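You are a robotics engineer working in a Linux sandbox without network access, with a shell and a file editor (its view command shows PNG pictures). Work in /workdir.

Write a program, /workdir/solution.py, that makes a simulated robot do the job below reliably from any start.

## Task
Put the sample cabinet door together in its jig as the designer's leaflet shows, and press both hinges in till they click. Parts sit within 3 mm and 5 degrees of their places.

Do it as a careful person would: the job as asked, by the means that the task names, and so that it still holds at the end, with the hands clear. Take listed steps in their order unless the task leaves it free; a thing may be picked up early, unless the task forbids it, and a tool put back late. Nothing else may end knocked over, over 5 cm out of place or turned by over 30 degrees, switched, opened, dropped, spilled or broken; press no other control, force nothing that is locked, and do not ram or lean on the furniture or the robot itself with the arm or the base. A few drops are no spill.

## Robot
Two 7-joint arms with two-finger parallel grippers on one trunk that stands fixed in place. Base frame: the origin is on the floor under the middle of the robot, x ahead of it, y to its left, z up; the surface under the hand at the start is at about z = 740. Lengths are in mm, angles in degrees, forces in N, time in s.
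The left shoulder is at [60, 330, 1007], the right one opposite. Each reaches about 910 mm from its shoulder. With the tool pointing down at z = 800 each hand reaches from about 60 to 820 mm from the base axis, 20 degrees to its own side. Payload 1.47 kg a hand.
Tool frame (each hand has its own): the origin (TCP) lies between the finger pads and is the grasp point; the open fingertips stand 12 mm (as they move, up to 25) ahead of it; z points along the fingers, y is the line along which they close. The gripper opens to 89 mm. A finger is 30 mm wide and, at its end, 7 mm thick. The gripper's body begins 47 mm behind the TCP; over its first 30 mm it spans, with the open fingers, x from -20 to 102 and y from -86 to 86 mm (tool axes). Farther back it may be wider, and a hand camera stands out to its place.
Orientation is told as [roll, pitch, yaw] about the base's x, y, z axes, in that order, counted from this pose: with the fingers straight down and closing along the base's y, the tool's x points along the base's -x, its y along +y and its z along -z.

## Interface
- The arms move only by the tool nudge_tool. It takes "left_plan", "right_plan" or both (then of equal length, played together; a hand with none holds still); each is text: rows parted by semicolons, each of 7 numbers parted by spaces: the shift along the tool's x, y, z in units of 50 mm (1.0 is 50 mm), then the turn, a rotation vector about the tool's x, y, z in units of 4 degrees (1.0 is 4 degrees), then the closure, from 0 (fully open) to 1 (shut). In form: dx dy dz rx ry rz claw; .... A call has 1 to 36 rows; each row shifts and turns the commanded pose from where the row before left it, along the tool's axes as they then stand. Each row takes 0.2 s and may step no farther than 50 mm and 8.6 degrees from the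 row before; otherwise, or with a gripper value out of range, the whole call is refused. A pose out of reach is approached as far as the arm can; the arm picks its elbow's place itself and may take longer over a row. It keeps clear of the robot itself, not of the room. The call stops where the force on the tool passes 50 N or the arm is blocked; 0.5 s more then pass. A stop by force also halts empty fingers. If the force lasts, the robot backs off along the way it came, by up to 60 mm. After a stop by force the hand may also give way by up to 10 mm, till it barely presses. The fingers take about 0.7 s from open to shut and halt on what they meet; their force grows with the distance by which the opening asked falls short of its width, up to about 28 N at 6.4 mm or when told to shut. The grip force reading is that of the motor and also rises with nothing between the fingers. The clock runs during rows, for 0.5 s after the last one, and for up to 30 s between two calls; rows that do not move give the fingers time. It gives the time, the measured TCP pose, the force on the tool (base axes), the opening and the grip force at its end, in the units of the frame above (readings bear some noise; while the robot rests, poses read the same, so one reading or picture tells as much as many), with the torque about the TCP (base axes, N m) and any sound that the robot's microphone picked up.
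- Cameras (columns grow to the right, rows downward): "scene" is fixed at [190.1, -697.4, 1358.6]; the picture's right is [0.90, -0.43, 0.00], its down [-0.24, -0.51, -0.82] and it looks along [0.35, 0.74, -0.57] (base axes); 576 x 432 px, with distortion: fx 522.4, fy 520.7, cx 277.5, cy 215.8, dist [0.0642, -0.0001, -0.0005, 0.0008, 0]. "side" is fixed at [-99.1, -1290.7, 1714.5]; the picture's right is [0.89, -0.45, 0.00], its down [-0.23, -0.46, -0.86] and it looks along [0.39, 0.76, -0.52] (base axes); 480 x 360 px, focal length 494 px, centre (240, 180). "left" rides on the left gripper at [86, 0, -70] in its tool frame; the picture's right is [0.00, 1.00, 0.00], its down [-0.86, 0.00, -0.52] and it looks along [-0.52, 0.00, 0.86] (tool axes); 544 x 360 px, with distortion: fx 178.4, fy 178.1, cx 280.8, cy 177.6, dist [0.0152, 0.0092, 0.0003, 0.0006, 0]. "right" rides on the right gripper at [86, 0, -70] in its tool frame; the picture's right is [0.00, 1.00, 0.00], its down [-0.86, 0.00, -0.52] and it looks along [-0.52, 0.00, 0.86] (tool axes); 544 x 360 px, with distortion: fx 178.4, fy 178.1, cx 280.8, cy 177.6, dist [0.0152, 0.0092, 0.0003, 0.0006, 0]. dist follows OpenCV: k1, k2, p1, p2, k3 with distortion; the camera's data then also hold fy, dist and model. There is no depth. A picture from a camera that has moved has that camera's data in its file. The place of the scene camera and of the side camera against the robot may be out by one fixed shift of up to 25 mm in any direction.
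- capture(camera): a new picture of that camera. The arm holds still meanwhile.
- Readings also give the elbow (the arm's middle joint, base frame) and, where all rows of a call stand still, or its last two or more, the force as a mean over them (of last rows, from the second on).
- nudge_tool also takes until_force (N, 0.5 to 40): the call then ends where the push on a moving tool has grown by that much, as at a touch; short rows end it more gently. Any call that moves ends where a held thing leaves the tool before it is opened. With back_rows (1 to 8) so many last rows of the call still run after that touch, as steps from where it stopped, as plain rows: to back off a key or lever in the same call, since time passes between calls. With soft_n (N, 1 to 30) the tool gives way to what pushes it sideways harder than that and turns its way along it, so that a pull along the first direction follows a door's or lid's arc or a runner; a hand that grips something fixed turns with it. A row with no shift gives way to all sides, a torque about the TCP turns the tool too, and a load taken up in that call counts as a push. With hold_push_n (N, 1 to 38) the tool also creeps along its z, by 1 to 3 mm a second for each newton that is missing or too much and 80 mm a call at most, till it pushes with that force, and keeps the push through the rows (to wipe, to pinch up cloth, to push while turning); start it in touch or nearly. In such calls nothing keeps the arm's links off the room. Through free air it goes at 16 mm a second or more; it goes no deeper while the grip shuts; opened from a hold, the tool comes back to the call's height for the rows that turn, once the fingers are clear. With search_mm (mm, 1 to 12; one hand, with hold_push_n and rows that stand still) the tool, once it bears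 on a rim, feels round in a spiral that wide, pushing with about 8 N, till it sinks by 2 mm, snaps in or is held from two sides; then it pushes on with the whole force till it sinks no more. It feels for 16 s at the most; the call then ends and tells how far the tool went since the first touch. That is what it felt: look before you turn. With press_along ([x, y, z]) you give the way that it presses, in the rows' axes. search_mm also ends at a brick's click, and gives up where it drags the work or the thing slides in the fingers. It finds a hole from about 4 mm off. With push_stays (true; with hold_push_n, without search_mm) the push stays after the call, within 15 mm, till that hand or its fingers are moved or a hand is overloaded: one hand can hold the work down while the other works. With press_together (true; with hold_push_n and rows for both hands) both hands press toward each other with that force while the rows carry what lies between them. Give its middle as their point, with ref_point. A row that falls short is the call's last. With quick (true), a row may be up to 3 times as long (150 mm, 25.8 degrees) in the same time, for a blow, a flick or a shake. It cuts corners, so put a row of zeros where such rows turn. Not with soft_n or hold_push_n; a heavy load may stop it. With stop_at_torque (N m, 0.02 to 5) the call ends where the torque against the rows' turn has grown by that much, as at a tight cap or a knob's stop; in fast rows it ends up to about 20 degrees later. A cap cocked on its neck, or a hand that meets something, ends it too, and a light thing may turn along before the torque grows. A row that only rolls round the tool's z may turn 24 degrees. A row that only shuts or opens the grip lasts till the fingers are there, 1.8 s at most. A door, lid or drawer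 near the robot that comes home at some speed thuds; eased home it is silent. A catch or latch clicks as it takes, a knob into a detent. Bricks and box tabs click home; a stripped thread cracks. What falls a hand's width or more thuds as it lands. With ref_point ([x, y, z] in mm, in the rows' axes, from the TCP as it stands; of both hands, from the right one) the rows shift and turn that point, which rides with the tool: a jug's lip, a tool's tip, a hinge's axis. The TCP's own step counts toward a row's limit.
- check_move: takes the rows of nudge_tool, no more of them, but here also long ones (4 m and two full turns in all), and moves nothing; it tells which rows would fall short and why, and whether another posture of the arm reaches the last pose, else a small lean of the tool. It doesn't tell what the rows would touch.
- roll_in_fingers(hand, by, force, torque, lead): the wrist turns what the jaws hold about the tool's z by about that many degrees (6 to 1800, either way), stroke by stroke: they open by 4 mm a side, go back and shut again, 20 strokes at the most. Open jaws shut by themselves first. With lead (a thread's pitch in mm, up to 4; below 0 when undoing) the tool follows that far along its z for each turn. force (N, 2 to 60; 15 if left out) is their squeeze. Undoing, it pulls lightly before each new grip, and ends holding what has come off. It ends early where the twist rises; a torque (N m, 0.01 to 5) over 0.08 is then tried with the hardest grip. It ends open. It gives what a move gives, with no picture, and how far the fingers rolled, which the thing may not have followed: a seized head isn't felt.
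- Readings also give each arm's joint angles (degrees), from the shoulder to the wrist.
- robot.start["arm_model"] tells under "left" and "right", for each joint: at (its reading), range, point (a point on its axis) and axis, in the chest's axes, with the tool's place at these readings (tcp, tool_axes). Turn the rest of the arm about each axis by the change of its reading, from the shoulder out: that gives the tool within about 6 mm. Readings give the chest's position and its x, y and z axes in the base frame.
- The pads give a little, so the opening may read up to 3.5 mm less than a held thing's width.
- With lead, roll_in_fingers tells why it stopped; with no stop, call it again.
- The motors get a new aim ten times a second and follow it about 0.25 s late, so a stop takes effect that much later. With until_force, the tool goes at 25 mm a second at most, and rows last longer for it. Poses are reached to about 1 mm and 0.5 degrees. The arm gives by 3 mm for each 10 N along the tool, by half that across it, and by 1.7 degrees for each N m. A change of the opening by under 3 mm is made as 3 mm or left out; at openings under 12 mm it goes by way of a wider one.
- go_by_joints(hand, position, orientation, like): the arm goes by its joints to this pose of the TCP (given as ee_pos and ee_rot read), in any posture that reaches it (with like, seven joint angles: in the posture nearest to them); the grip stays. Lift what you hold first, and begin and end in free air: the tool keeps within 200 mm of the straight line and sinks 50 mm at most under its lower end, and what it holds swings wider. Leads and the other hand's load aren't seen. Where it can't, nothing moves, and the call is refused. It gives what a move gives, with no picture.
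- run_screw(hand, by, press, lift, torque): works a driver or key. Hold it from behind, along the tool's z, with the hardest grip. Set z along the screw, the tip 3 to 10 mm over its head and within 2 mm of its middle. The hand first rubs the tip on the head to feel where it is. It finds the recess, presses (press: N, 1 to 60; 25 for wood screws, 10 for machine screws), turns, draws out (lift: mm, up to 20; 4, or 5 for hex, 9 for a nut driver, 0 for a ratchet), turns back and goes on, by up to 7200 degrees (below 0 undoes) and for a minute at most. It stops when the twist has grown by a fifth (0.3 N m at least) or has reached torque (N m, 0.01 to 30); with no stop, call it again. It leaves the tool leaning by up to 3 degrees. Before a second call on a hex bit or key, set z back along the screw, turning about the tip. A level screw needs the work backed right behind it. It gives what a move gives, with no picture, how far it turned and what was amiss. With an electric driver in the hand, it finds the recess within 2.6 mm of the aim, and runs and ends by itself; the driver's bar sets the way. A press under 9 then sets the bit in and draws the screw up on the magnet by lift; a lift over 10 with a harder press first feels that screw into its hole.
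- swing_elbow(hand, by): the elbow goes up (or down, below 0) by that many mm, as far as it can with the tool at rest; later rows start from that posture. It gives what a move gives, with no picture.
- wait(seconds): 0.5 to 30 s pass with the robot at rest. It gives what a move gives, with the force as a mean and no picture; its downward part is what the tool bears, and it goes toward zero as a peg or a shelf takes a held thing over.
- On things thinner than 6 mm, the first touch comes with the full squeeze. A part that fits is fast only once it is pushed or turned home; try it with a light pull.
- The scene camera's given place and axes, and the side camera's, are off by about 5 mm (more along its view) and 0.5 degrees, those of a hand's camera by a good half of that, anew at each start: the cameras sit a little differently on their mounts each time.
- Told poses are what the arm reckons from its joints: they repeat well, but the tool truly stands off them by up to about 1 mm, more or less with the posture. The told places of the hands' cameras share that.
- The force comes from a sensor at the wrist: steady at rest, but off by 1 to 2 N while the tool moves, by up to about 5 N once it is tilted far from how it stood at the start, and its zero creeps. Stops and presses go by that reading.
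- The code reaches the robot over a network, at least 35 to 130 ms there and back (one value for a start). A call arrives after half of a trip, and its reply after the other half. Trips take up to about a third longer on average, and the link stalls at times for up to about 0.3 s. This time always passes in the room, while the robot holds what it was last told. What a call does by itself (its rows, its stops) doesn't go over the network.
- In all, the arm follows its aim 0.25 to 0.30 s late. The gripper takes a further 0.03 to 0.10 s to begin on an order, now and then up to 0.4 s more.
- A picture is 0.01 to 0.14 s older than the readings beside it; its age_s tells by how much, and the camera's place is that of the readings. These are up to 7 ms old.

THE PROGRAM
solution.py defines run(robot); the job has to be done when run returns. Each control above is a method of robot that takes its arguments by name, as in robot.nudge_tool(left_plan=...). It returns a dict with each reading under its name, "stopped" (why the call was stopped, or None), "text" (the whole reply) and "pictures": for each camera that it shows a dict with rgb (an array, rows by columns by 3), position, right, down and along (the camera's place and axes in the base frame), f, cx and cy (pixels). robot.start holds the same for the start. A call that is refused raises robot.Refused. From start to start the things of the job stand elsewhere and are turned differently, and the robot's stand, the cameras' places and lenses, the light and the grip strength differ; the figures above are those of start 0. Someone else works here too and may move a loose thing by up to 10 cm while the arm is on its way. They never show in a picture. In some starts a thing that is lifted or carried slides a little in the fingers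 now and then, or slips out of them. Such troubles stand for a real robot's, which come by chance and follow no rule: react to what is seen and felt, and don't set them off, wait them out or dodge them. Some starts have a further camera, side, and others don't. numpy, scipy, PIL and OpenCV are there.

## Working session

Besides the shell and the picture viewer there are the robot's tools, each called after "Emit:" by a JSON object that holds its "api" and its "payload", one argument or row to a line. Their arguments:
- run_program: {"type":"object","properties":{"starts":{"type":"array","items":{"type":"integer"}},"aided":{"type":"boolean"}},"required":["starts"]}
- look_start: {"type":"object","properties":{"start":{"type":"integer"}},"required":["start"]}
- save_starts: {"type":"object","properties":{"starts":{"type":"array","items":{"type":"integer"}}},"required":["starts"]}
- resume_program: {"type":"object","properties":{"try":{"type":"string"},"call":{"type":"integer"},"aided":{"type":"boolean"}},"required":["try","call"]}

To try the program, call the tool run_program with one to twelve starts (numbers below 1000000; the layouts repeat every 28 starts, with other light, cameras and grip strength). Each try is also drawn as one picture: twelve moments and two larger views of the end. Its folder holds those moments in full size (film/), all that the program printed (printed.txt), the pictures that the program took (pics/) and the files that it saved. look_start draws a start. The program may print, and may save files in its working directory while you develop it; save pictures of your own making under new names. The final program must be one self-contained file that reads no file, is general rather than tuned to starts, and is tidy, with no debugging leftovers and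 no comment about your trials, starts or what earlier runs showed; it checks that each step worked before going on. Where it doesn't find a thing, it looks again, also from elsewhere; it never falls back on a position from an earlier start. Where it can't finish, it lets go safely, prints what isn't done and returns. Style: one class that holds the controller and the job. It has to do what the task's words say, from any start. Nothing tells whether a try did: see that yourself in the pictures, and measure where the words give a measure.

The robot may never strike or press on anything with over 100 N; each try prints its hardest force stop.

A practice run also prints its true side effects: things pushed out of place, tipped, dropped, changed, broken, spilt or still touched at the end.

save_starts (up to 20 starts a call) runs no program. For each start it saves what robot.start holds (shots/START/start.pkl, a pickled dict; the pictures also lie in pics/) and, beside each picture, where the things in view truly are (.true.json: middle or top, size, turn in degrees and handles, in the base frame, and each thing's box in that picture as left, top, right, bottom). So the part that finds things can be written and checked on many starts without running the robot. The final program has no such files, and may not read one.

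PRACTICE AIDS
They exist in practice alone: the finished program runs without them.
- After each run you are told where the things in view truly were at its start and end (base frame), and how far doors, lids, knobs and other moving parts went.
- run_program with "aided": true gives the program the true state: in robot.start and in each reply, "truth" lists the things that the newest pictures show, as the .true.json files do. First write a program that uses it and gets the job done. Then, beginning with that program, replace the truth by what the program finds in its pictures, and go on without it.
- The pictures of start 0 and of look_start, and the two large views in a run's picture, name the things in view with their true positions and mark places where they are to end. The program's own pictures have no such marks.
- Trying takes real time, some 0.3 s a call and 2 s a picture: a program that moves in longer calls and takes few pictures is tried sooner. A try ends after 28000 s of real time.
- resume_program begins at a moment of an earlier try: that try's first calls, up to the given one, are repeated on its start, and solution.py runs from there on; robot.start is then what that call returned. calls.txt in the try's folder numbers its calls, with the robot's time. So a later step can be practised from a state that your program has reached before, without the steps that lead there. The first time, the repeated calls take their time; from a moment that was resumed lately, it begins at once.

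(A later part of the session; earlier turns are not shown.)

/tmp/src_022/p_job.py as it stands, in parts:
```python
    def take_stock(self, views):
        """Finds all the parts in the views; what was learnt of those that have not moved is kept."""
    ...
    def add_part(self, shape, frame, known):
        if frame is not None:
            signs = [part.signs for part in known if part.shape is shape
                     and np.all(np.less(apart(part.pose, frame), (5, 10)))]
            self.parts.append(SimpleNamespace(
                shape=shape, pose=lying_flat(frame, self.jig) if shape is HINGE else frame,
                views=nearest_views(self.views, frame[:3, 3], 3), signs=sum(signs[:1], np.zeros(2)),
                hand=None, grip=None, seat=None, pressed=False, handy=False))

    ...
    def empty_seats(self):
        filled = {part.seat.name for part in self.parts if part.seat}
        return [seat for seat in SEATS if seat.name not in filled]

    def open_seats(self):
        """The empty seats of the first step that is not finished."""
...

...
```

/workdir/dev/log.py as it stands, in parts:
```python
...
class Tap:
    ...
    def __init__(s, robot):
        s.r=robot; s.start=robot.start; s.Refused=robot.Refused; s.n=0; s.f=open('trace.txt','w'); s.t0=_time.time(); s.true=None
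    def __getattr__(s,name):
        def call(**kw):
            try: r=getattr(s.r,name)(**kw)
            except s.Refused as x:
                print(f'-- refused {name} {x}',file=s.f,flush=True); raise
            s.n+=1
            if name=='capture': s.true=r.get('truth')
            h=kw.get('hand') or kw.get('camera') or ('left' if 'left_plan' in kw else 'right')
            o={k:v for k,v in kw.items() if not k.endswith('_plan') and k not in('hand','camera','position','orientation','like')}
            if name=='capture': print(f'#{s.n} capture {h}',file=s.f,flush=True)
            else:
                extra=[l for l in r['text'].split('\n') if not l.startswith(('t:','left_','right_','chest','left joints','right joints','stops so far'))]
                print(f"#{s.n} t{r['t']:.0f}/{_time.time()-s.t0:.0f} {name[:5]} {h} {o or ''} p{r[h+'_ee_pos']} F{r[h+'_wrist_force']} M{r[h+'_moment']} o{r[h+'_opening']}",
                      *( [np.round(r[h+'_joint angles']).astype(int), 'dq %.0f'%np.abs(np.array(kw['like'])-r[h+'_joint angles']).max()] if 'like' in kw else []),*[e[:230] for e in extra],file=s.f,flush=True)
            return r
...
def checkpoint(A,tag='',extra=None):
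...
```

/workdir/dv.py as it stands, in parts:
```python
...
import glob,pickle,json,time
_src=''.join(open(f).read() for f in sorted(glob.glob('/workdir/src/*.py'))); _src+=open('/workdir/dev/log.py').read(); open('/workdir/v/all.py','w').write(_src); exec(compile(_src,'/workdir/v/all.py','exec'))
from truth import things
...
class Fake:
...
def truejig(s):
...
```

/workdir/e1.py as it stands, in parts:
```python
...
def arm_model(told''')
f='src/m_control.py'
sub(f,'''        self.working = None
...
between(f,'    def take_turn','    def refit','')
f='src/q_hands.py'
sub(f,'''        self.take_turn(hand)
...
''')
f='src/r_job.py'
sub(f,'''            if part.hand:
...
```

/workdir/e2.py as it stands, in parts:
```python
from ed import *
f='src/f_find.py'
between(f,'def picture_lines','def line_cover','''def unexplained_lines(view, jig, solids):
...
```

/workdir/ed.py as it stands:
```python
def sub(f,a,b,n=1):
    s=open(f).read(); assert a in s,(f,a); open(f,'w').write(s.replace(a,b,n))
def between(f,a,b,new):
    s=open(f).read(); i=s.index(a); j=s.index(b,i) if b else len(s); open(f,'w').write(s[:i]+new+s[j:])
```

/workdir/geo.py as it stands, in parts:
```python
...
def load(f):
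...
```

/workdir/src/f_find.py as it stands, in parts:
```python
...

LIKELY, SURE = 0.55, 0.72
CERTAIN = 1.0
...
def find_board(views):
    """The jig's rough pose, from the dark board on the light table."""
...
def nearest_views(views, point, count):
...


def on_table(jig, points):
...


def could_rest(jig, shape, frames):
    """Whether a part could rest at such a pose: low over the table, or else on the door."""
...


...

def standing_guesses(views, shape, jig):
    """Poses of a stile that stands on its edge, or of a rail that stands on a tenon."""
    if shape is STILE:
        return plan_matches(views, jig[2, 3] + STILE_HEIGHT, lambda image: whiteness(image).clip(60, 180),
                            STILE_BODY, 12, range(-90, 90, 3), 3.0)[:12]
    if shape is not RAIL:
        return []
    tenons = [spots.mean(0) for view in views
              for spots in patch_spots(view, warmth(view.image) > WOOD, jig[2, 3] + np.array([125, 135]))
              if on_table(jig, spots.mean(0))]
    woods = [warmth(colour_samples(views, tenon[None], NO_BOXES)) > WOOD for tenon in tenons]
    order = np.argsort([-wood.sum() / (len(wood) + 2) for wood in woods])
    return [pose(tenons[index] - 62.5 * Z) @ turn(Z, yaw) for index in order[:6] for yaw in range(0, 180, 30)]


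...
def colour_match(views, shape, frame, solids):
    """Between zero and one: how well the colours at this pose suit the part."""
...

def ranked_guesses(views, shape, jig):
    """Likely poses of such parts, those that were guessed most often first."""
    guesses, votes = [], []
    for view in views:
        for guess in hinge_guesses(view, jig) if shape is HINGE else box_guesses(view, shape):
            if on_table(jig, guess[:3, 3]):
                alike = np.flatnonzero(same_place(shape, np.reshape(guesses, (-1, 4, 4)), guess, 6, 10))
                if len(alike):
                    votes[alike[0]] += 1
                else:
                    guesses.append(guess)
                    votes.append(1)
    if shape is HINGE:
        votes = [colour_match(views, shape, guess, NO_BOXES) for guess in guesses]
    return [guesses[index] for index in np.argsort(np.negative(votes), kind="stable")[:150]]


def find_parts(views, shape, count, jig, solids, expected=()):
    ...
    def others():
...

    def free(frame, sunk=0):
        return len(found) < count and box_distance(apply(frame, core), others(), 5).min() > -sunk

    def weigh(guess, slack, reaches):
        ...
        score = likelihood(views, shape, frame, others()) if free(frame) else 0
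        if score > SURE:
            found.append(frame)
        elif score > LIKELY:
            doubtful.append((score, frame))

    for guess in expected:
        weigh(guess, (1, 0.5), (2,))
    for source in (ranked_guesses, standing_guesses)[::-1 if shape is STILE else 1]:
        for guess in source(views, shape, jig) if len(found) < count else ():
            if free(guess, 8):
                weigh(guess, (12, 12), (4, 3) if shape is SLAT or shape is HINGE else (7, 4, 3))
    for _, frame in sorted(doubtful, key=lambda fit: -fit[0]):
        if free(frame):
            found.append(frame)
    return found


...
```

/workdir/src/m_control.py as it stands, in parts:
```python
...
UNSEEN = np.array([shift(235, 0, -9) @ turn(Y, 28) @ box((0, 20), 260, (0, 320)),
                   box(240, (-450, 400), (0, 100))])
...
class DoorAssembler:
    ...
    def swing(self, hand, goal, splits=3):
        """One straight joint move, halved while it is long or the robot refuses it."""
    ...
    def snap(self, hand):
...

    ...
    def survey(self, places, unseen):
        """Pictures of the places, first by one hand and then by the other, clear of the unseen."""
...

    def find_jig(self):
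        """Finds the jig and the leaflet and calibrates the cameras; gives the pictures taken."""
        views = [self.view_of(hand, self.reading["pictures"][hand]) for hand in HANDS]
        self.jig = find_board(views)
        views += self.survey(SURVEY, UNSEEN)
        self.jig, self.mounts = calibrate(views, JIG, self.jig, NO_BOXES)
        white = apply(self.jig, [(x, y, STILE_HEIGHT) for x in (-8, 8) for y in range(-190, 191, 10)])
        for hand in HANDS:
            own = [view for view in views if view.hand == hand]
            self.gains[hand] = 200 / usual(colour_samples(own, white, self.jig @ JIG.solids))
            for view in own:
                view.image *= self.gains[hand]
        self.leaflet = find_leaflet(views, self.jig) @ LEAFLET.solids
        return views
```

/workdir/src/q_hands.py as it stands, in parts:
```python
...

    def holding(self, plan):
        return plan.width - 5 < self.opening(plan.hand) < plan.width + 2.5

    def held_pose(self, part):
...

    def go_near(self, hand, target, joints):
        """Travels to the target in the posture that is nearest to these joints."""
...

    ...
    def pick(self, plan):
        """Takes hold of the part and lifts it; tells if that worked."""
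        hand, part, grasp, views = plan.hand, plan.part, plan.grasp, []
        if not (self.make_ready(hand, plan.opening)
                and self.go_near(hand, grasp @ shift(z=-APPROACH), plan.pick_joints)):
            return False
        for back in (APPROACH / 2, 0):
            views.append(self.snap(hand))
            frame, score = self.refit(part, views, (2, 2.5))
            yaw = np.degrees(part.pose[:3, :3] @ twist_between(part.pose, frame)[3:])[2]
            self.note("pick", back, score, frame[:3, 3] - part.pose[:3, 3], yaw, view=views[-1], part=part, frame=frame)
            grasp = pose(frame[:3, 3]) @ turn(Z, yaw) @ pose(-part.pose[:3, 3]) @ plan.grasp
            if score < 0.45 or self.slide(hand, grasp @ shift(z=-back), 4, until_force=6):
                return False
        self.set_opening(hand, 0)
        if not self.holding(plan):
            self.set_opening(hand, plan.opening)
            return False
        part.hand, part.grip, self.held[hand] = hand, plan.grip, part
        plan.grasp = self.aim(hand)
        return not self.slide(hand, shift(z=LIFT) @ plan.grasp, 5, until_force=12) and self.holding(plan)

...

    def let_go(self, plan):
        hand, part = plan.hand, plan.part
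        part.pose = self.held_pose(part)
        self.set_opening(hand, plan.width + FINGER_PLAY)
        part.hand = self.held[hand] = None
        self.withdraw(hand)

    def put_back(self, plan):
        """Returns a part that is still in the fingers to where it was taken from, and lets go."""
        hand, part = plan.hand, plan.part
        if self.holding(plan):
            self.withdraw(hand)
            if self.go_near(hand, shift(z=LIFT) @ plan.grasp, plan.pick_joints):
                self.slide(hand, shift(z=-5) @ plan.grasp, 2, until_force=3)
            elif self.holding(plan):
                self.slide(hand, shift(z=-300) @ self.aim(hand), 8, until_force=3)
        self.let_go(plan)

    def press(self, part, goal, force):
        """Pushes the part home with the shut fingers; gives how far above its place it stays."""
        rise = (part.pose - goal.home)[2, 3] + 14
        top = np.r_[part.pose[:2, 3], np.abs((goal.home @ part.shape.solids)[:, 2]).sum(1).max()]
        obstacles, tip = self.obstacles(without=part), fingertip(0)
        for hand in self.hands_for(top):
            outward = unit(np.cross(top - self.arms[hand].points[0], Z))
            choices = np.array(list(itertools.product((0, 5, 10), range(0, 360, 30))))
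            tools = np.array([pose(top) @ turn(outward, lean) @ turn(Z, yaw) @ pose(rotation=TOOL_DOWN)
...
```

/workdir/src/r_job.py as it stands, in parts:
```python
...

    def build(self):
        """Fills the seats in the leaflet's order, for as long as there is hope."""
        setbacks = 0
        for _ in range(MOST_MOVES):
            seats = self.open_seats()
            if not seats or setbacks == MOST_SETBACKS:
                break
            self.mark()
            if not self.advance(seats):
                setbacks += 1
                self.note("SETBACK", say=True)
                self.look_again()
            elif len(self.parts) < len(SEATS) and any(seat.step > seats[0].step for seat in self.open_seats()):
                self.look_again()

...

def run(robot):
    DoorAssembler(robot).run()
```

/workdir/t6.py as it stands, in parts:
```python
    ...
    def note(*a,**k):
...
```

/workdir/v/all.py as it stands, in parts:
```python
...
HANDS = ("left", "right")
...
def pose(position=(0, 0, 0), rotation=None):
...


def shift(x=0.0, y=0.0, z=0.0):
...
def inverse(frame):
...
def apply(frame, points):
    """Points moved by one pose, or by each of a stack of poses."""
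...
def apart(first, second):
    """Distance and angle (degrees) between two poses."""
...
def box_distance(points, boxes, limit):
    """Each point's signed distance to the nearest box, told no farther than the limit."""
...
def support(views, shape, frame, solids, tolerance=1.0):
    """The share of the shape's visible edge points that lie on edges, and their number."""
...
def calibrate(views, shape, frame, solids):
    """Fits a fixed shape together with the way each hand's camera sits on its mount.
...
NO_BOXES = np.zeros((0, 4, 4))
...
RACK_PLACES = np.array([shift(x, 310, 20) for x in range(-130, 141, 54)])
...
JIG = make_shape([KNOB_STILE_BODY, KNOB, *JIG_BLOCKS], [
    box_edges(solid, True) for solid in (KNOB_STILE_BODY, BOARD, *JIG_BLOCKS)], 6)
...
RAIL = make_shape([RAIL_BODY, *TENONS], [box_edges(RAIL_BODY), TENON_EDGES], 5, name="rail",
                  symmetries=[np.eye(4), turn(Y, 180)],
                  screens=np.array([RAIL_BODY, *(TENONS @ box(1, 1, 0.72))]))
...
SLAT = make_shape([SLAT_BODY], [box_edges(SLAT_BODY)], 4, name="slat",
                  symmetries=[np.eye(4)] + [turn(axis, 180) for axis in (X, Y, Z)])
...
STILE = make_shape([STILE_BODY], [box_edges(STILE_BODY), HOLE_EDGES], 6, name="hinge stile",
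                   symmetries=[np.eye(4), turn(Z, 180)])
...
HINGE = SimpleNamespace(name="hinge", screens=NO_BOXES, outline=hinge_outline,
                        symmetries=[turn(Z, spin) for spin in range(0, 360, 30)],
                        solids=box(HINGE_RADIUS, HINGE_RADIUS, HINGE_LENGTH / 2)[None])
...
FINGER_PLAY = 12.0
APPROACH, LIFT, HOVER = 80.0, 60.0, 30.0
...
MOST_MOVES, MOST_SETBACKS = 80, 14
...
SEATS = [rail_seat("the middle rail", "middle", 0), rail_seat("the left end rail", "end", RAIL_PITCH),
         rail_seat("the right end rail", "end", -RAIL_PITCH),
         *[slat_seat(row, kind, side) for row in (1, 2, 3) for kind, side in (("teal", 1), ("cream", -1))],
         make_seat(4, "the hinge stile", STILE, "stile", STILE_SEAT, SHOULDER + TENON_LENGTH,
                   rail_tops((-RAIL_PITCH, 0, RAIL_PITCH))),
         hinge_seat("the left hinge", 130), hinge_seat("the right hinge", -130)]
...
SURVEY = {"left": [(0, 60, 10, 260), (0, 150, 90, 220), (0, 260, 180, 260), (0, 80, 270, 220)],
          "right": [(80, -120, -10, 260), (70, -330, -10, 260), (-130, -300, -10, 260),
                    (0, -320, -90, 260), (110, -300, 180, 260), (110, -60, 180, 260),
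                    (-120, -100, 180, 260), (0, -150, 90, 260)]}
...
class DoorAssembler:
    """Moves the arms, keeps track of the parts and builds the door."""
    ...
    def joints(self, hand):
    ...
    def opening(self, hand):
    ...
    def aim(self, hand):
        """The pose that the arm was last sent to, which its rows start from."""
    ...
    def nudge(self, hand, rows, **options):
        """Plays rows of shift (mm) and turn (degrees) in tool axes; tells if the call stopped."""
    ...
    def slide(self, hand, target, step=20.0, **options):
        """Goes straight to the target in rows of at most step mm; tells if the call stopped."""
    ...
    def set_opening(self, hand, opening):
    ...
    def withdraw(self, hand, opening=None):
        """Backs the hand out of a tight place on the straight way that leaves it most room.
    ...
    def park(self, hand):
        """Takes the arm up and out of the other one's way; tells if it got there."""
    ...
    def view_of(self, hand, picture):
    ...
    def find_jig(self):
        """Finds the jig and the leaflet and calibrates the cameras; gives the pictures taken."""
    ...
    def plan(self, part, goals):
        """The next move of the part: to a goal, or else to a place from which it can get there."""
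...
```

View /workdir/v/a.png

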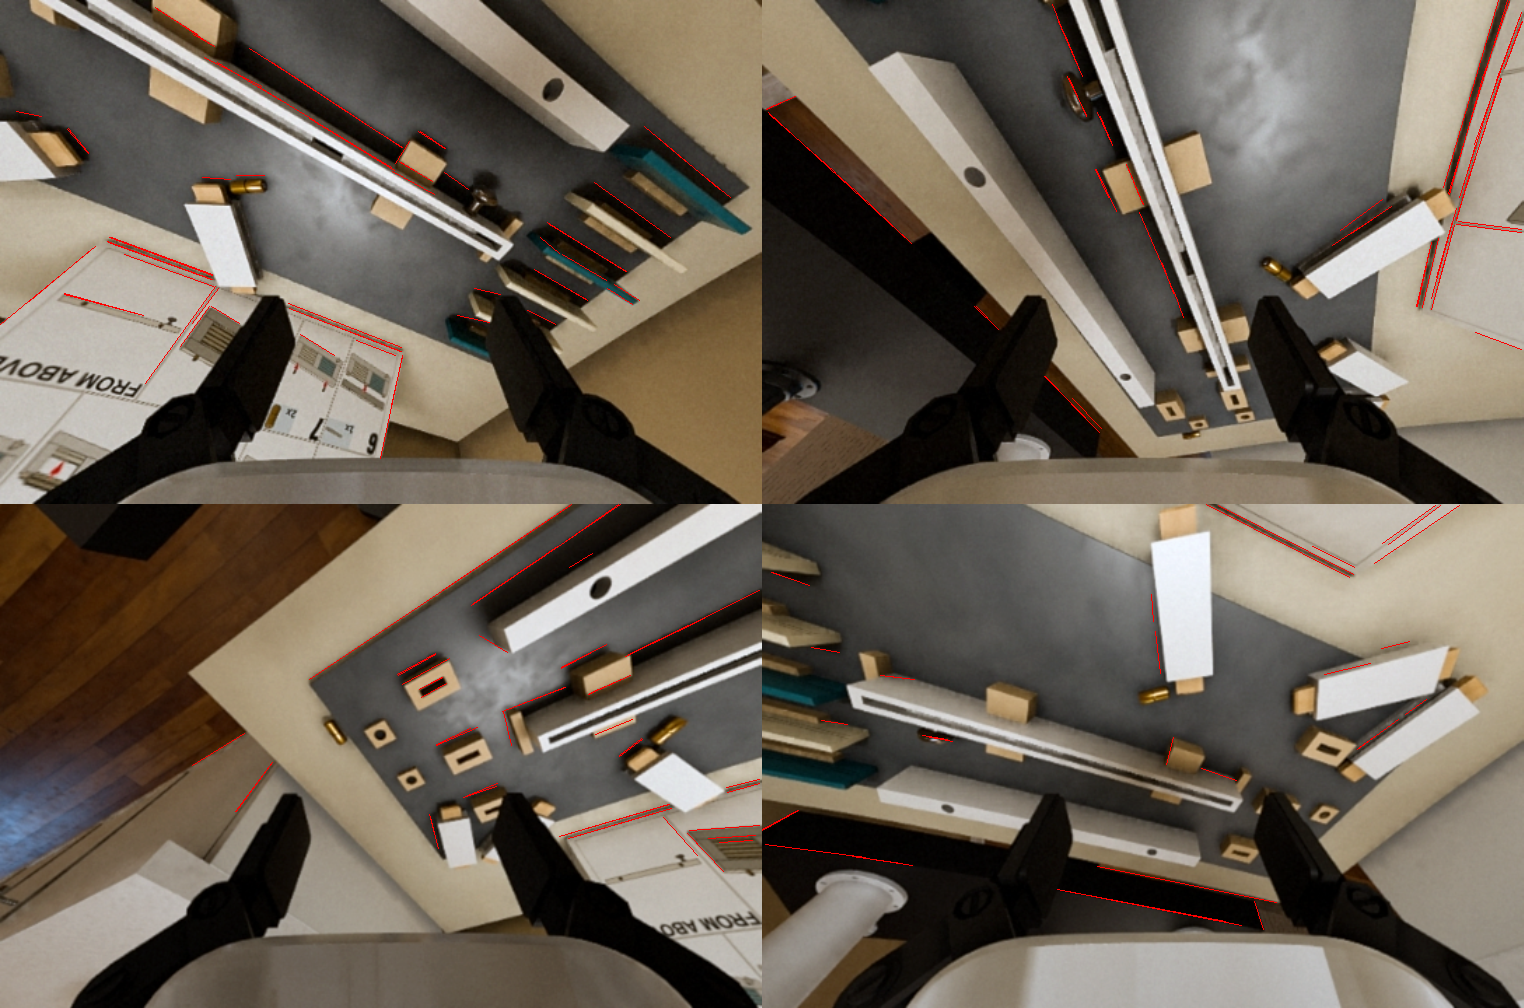

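```bash
cd /workdir && cat > e3.py <<'E'
from ed import *
f='src/f_find.py'
sub(f,'''def standing_guesses(views, shape, jig):
    """Poses of a stile that stands on its edge, or of a rail that stands on a tenon."""
    if shape is STILE:''','''def standing_guesses(views, shape, jig, solids):
    """Poses of a slat in a rack, of a stile on its edge, or of a rail that stands on a tenon."""
    if shape is SLAT:
        near = nearest_views(views, apply(jig, RACK_PLACES[3, :3, 3]), 6)
        return [max((rack @ shift(y=along) for along in range(-100, 101, 3)),
                    key=lambda frame: support(near, SLAT, frame, solids, 1.5)[0])
                for rack in jig @ RACK_PLACES if box_distance(rack[:3, 3], solids, 5) > 0]
    if shape is STILE:''')
sub(f,'''def ranked_guesses(views, shape, jig):
    """Likely poses of such parts, those that were guessed most often first."""''','''def patch_guesses(views, shape, jig, solids):
    """Poses of such parts behind patches of their colour, those guessed most often first."""''')
sub(f,'''            if on_table(jig, guess[:3, 3]):
                alike''','''            if could_rest(jig, shape, guess):
                alike''')
sub(f,'''        votes = [colour_match(views, shape, guess, NO_BOXES) for guess in guesses]''','''        votes = [colour_match(views, shape, guess, solids) for guess in guesses]''')
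sub(f,'''        return len(found) < count and box_distance(apply(frame, core), others(), 5).min() > -sunk
''','''        return (len(found) < count and could_rest(jig, shape, frame)
                and box_distance(apply(frame, core), others(), 5).min() > -sunk)
''')
sub(f,'''    for source in (ranked_guesses, standing_guesses)[::-1 if shape is STILE else 1]:
        for guess in source(views, shape, jig) if len(found) < count else ():
''','''    sources = {HINGE.name: [patch_guesses], RAIL.name: [patch_guesses, standing_guesses, line_guesses]}
    for source in sources.get(shape.name, [standing_guesses, patch_guesses, line_guesses]):
        for guess in source(views, shape, jig, others()) if len(found) < count else ():
''')
sub(f,'''    if shape is not RAIL:
        return []
    tenons = [''','''    tenons = [''')
f='src/q_hands.py'
between(f,'    def let_go','    def press','''    def let_go(self, part):
        hand, part.pose = part.hand, self.held_pose(part)
        self.set_opening(hand, max(self.opening(hand), part.width) + FINGER_PLAY)
        part.hand = self.held[hand] = None
        self.withdraw(hand)

    def set_down(self, part):
        """Lowers a part that is still in the fingers till it touches something, and lets go."""
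        if self.holding(part.hand, part.width):
            self.slide(part.hand, shift(z=-400) @ self.aim(part.hand), 12, until_force=3)
        self.let_go(part)

    def put_back(self, plan):
        """Returns a part that is still in the fingers to where it was taken from, and lets go."""
        hand, part = plan.hand, plan.part
        if self.holding(hand, part.width) and self.go_near(hand, shift(z=LIFT) @ plan.grasp, plan.pick_joints):
            self.slide(hand, shift(z=-5) @ plan.grasp, 2, until_force=3)
            self.let_go(part)
        else:
            self.set_down(part)

''')
sub(f,'''    def holding(self, plan):
        return plan.width - 5 < self.opening(plan.hand) < plan.width + 2.5
''','''    def holding(self, hand, width):
        return width - 5 < self.opening(hand) < width + 2.5
''')
sub(f,'self.holding(plan)','self.holding(hand, plan.width)',9)
sub(f,'part.hand, part.grip, self.held[hand] = hand, plan.grip, part','part.hand, part.grip, part.width, self.held[hand] = hand, plan.grip, plan.width, part')
sub('src/p_job.py','hand=None, grip=None, seat','hand=None, grip=None, width=None, seat')
f='src/r_job.py'
sub(f,'self.let_go(plan)','self.let_go(part)')
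between(f,'    def build','def run(robot)','''    def attempt(self, step, *arguments):
        """Runs a step; where the robot refuses a call, the step has failed."""
        try:
            return step(*arguments)
        except self.robot.Refused:
            self.empty_hands()
            return False

    def empty_hands(self):
        for part in filter(None, list(self.held.values())):
            self.set_down(part)

    def build(self):
        """Fills the seats in the leaflet's order, for as long as there is hope."""
        setbacks = 0
        for _ in range(MOST_MOVES):
            seats = self.open_seats()
            if not seats or setbacks == MOST_SETBACKS:
                break
            self.mark()
            if not self.attempt(self.advance, seats):
                setbacks += 1
                self.note("SETBACK", say=True)
                self.attempt(self.look_again)
            elif len(self.parts) < len(SEATS) and any(seat.step > seats[0].step for seat in self.open_seats()):
                self.attempt(self.look_again)

    def stand_back(self):
        self.empty_hands()
        if self.working is not None:
            self.park(self.working)

    def run(self):
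        try:
            self.take_stock(self.find_jig())
            self.build()
        except Exception as error:
            self.note("ERROR", __import__("traceback").format_exc(), say=True)
            print(f"Stopped early: {error!r}")
        self.attempt(self.stand_back)
        undone = [seat.name for seat in self.empty_seats()]
        print("Not in place: " + ", ".join(undone) if undone else "The door is assembled.")


''')
E
python3 e3.py; cat > dev/drop.py <<'E'

# dev: lets parts fall on the way, to exercise the recovery
import random as _r
DROP_P=0.4; DROP_MAX=4
_pick,_swing,_lineup=DoorAssembler.pick,DoorAssembler.swing,DoorAssembler.line_up
def _drop(self,hand):
    self.dropin=None; self.drops=getattr(self,'drops',0)+1; part=self.held[hand]
    self.note('INJECT drop',part.shape.name,apply(inverse(self.jig),self.held_pose(part)[:3,3]).round(),say=True)
    self.set_opening(hand,min(88,part.width+14)); self.nudge(hand,np.zeros((3,6))); self.set_opening(hand,0)
def _lu(self,plan):
    rr=_r.Random(int(self.robot.n*7+abs(self.jig[0,3])*1000)); self.dropin=None
    if rr.random()<DROP_P and getattr(self,'drops',0)<DROP_MAX:
        if rr.random()<0.3: _drop(self,plan.hand); return None
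        self.dropin=rr.uniform(0.05,0.95)*np.abs(plan.place_joints-self.joints(plan.hand)).max()
    out=_lineup(self,plan); self.dropin=None
    return out
def _sw(self,hand,goal,splits=3):
    if self.held[hand] and getattr(self,'dropin',None) is not None and splits==3:
        q=self.joints(hand); d=np.abs(goal-q).max()
        if d>self.dropin:
            _swing(self,hand,q+(goal-q)*self.dropin/d,2); _drop(self,hand); return False
        self.dropin-=d
    return _swing(self,hand,goal,splits)
DoorAssembler.line_up=_lu; DoorAssembler.swing=_sw
E
cat >> dev/log.py <<'E'
_stock=DoorAssembler.take_stock
def _ts(self,views):
    true={}
    for T in self.robot.seen:
        for t in T:
            if any(k in t['name'] for k in ('slat','rail','hinge')): true[t['name'],tuple(np.round(np.divide(t['centre'],3)))]=t
    self.robot.seen=self.robot.seen[-30:]
    pickle.dump(list(true.values()),open('true%03d.pkl'%self.robot.n,'wb'))
    old=self.views; self.views=views; checkpoint(self,'stock'); _os.rename('ck%03d.pkl'%self.robot.n,'st%03d.pkl'%self.robot.n); self.views=old
    t0=_time.time(); _stock(self,views)
    if true:
        for p in self.parts:
            d=min(np.linalg.norm(t['centre']-p.pose[:3,3]) for t in true.values())
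            if d>3.5: self.note('FALSE',p.shape.name,p.pose[:3,3].round(),d,say=True)
    self.note('stocked',len(self.parts),'%.0fs'%(_time.time()-t0),say=len(self.parts)<12)
DoorAssembler.take_stock=_ts
_survey=DoorAssembler.survey
def _sv(self,places,unseen):
    if places is SURVEY: self.robot.seen=[]
    return _survey(self,places,unseen)
DoorAssembler.survey=_sv
E
python3 - <<'E'
from ed import *
sub('dev/log.py',"s.true=None\n","s.true=None; s.seen=[]\n")
sub('dev/log.py',"if name=='capture': s.true=r.get('truth')","if name=='capture': s.true=r.get('truth'); s.seen.append(s.true or [])")
E
./build.sh dev/log.py dev/drop.py
cat > t7.py <<'E'
exec(open('dv.py').read())
import sys
R=[]
for s in sorted(map(int,os.listdir('shots')))[int(sys.argv[1])::2]:
    A=DoorAssembler(Fake(s)); V=[A.view_of(h,A.reading['pictures'][h]) for h in HANDS]
    J=find_board(V); R.append('%d:%.2f/%.0f'%(s,support(V,JIG,J,NO_BOXES)[0],apart(J,truejig(s))[0]))
print(*R)
E
(python3 t7.py 0 & python3 t7.py 1; wait)
```

```text
2342 solution.py
1:0.62/5 3:0.72/6 5:0.77/5 7:0.74/3 9:0.73/6 11:0.78/1 13:0.60/6 15:0.60/4 17:0.69/5 19:0.57/4 21:0.64/7 23:0.86/5 25:0.67/4 27:0.71/6
0:0.80/4 2:0.72/3 4:0.59/8 6:0.69/6 8:0.66/2 10:0.61/6 12:0.70/6 14:0.82/6 16:0.63/1 18:0.79/4 20:0.74/8 22:0.58/9 24:0.87/4 26:0.76/4
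```

```bash
cd /workdir && cat > e4.py <<'E'
from ed import *
f='src/m_control.py'
between(f,'    def find_jig','        white = apply','''    def glance(self):
        """Pictures that show the board, taken from where the hands start; the wrists roll if need be."""
        views = [self.view_of(hand, self.reading["pictures"][hand]) for hand in HANDS]
        for _ in range(3):
            if support(views, JIG, find_board(views), NO_BOXES)[0] > JIG_SHOWN:
                return views
            for hand in HANDS:
                self.swing(hand, self.joints(hand) - 70 * np.sign(self.arms[hand].at[6]) * np.eye(7)[6])
                views.append(self.snap(hand))
        return views

    def find_jig(self):
        """Finds the jig and the leaflet and calibrates the cameras; gives the pictures taken."""
        views = self.glance()
        for _ in range(2):
            self.jig = find_board(views)
            views += self.survey(SURVEY, UNSEEN)
            self.jig, self.mounts = calibrate(views, JIG, self.jig, NO_BOXES)
            if support(views, JIG, self.jig, NO_BOXES)[0] > JIG_SHOWN:
                break
        else:
            raise LookupError("the jig is not to be seen")
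''')
sub('src/f_find.py','LIKELY, SURE = 0.55, 0.72','JIG_SHOWN, LIKELY, SURE = 0.45, 0.55, 0.72')
E
grep -q "def glance" src/m_control.py || python3 e4.py; ./build.sh dev/log.py dev/drop.py; python3 -c "
import pickle
for s in (0,5,11,20):
    d=pickle.load(open(f'shots/{s}/start.pkl','rb')); print(d['arm_model']['left']['at'][6],d['left_joint angles'][6],d['arm_model']['right']['at'][6],d['right_joint angles'][6])
"
```

```text
2358 solution.py
-156.77 -156.8 -149.88 -149.9
-160.71 -160.7 -140.83 -140.8
-159.27 -159.3 -148.74 -148.7
-156.7 -156.7 -145.82 -145.8
```

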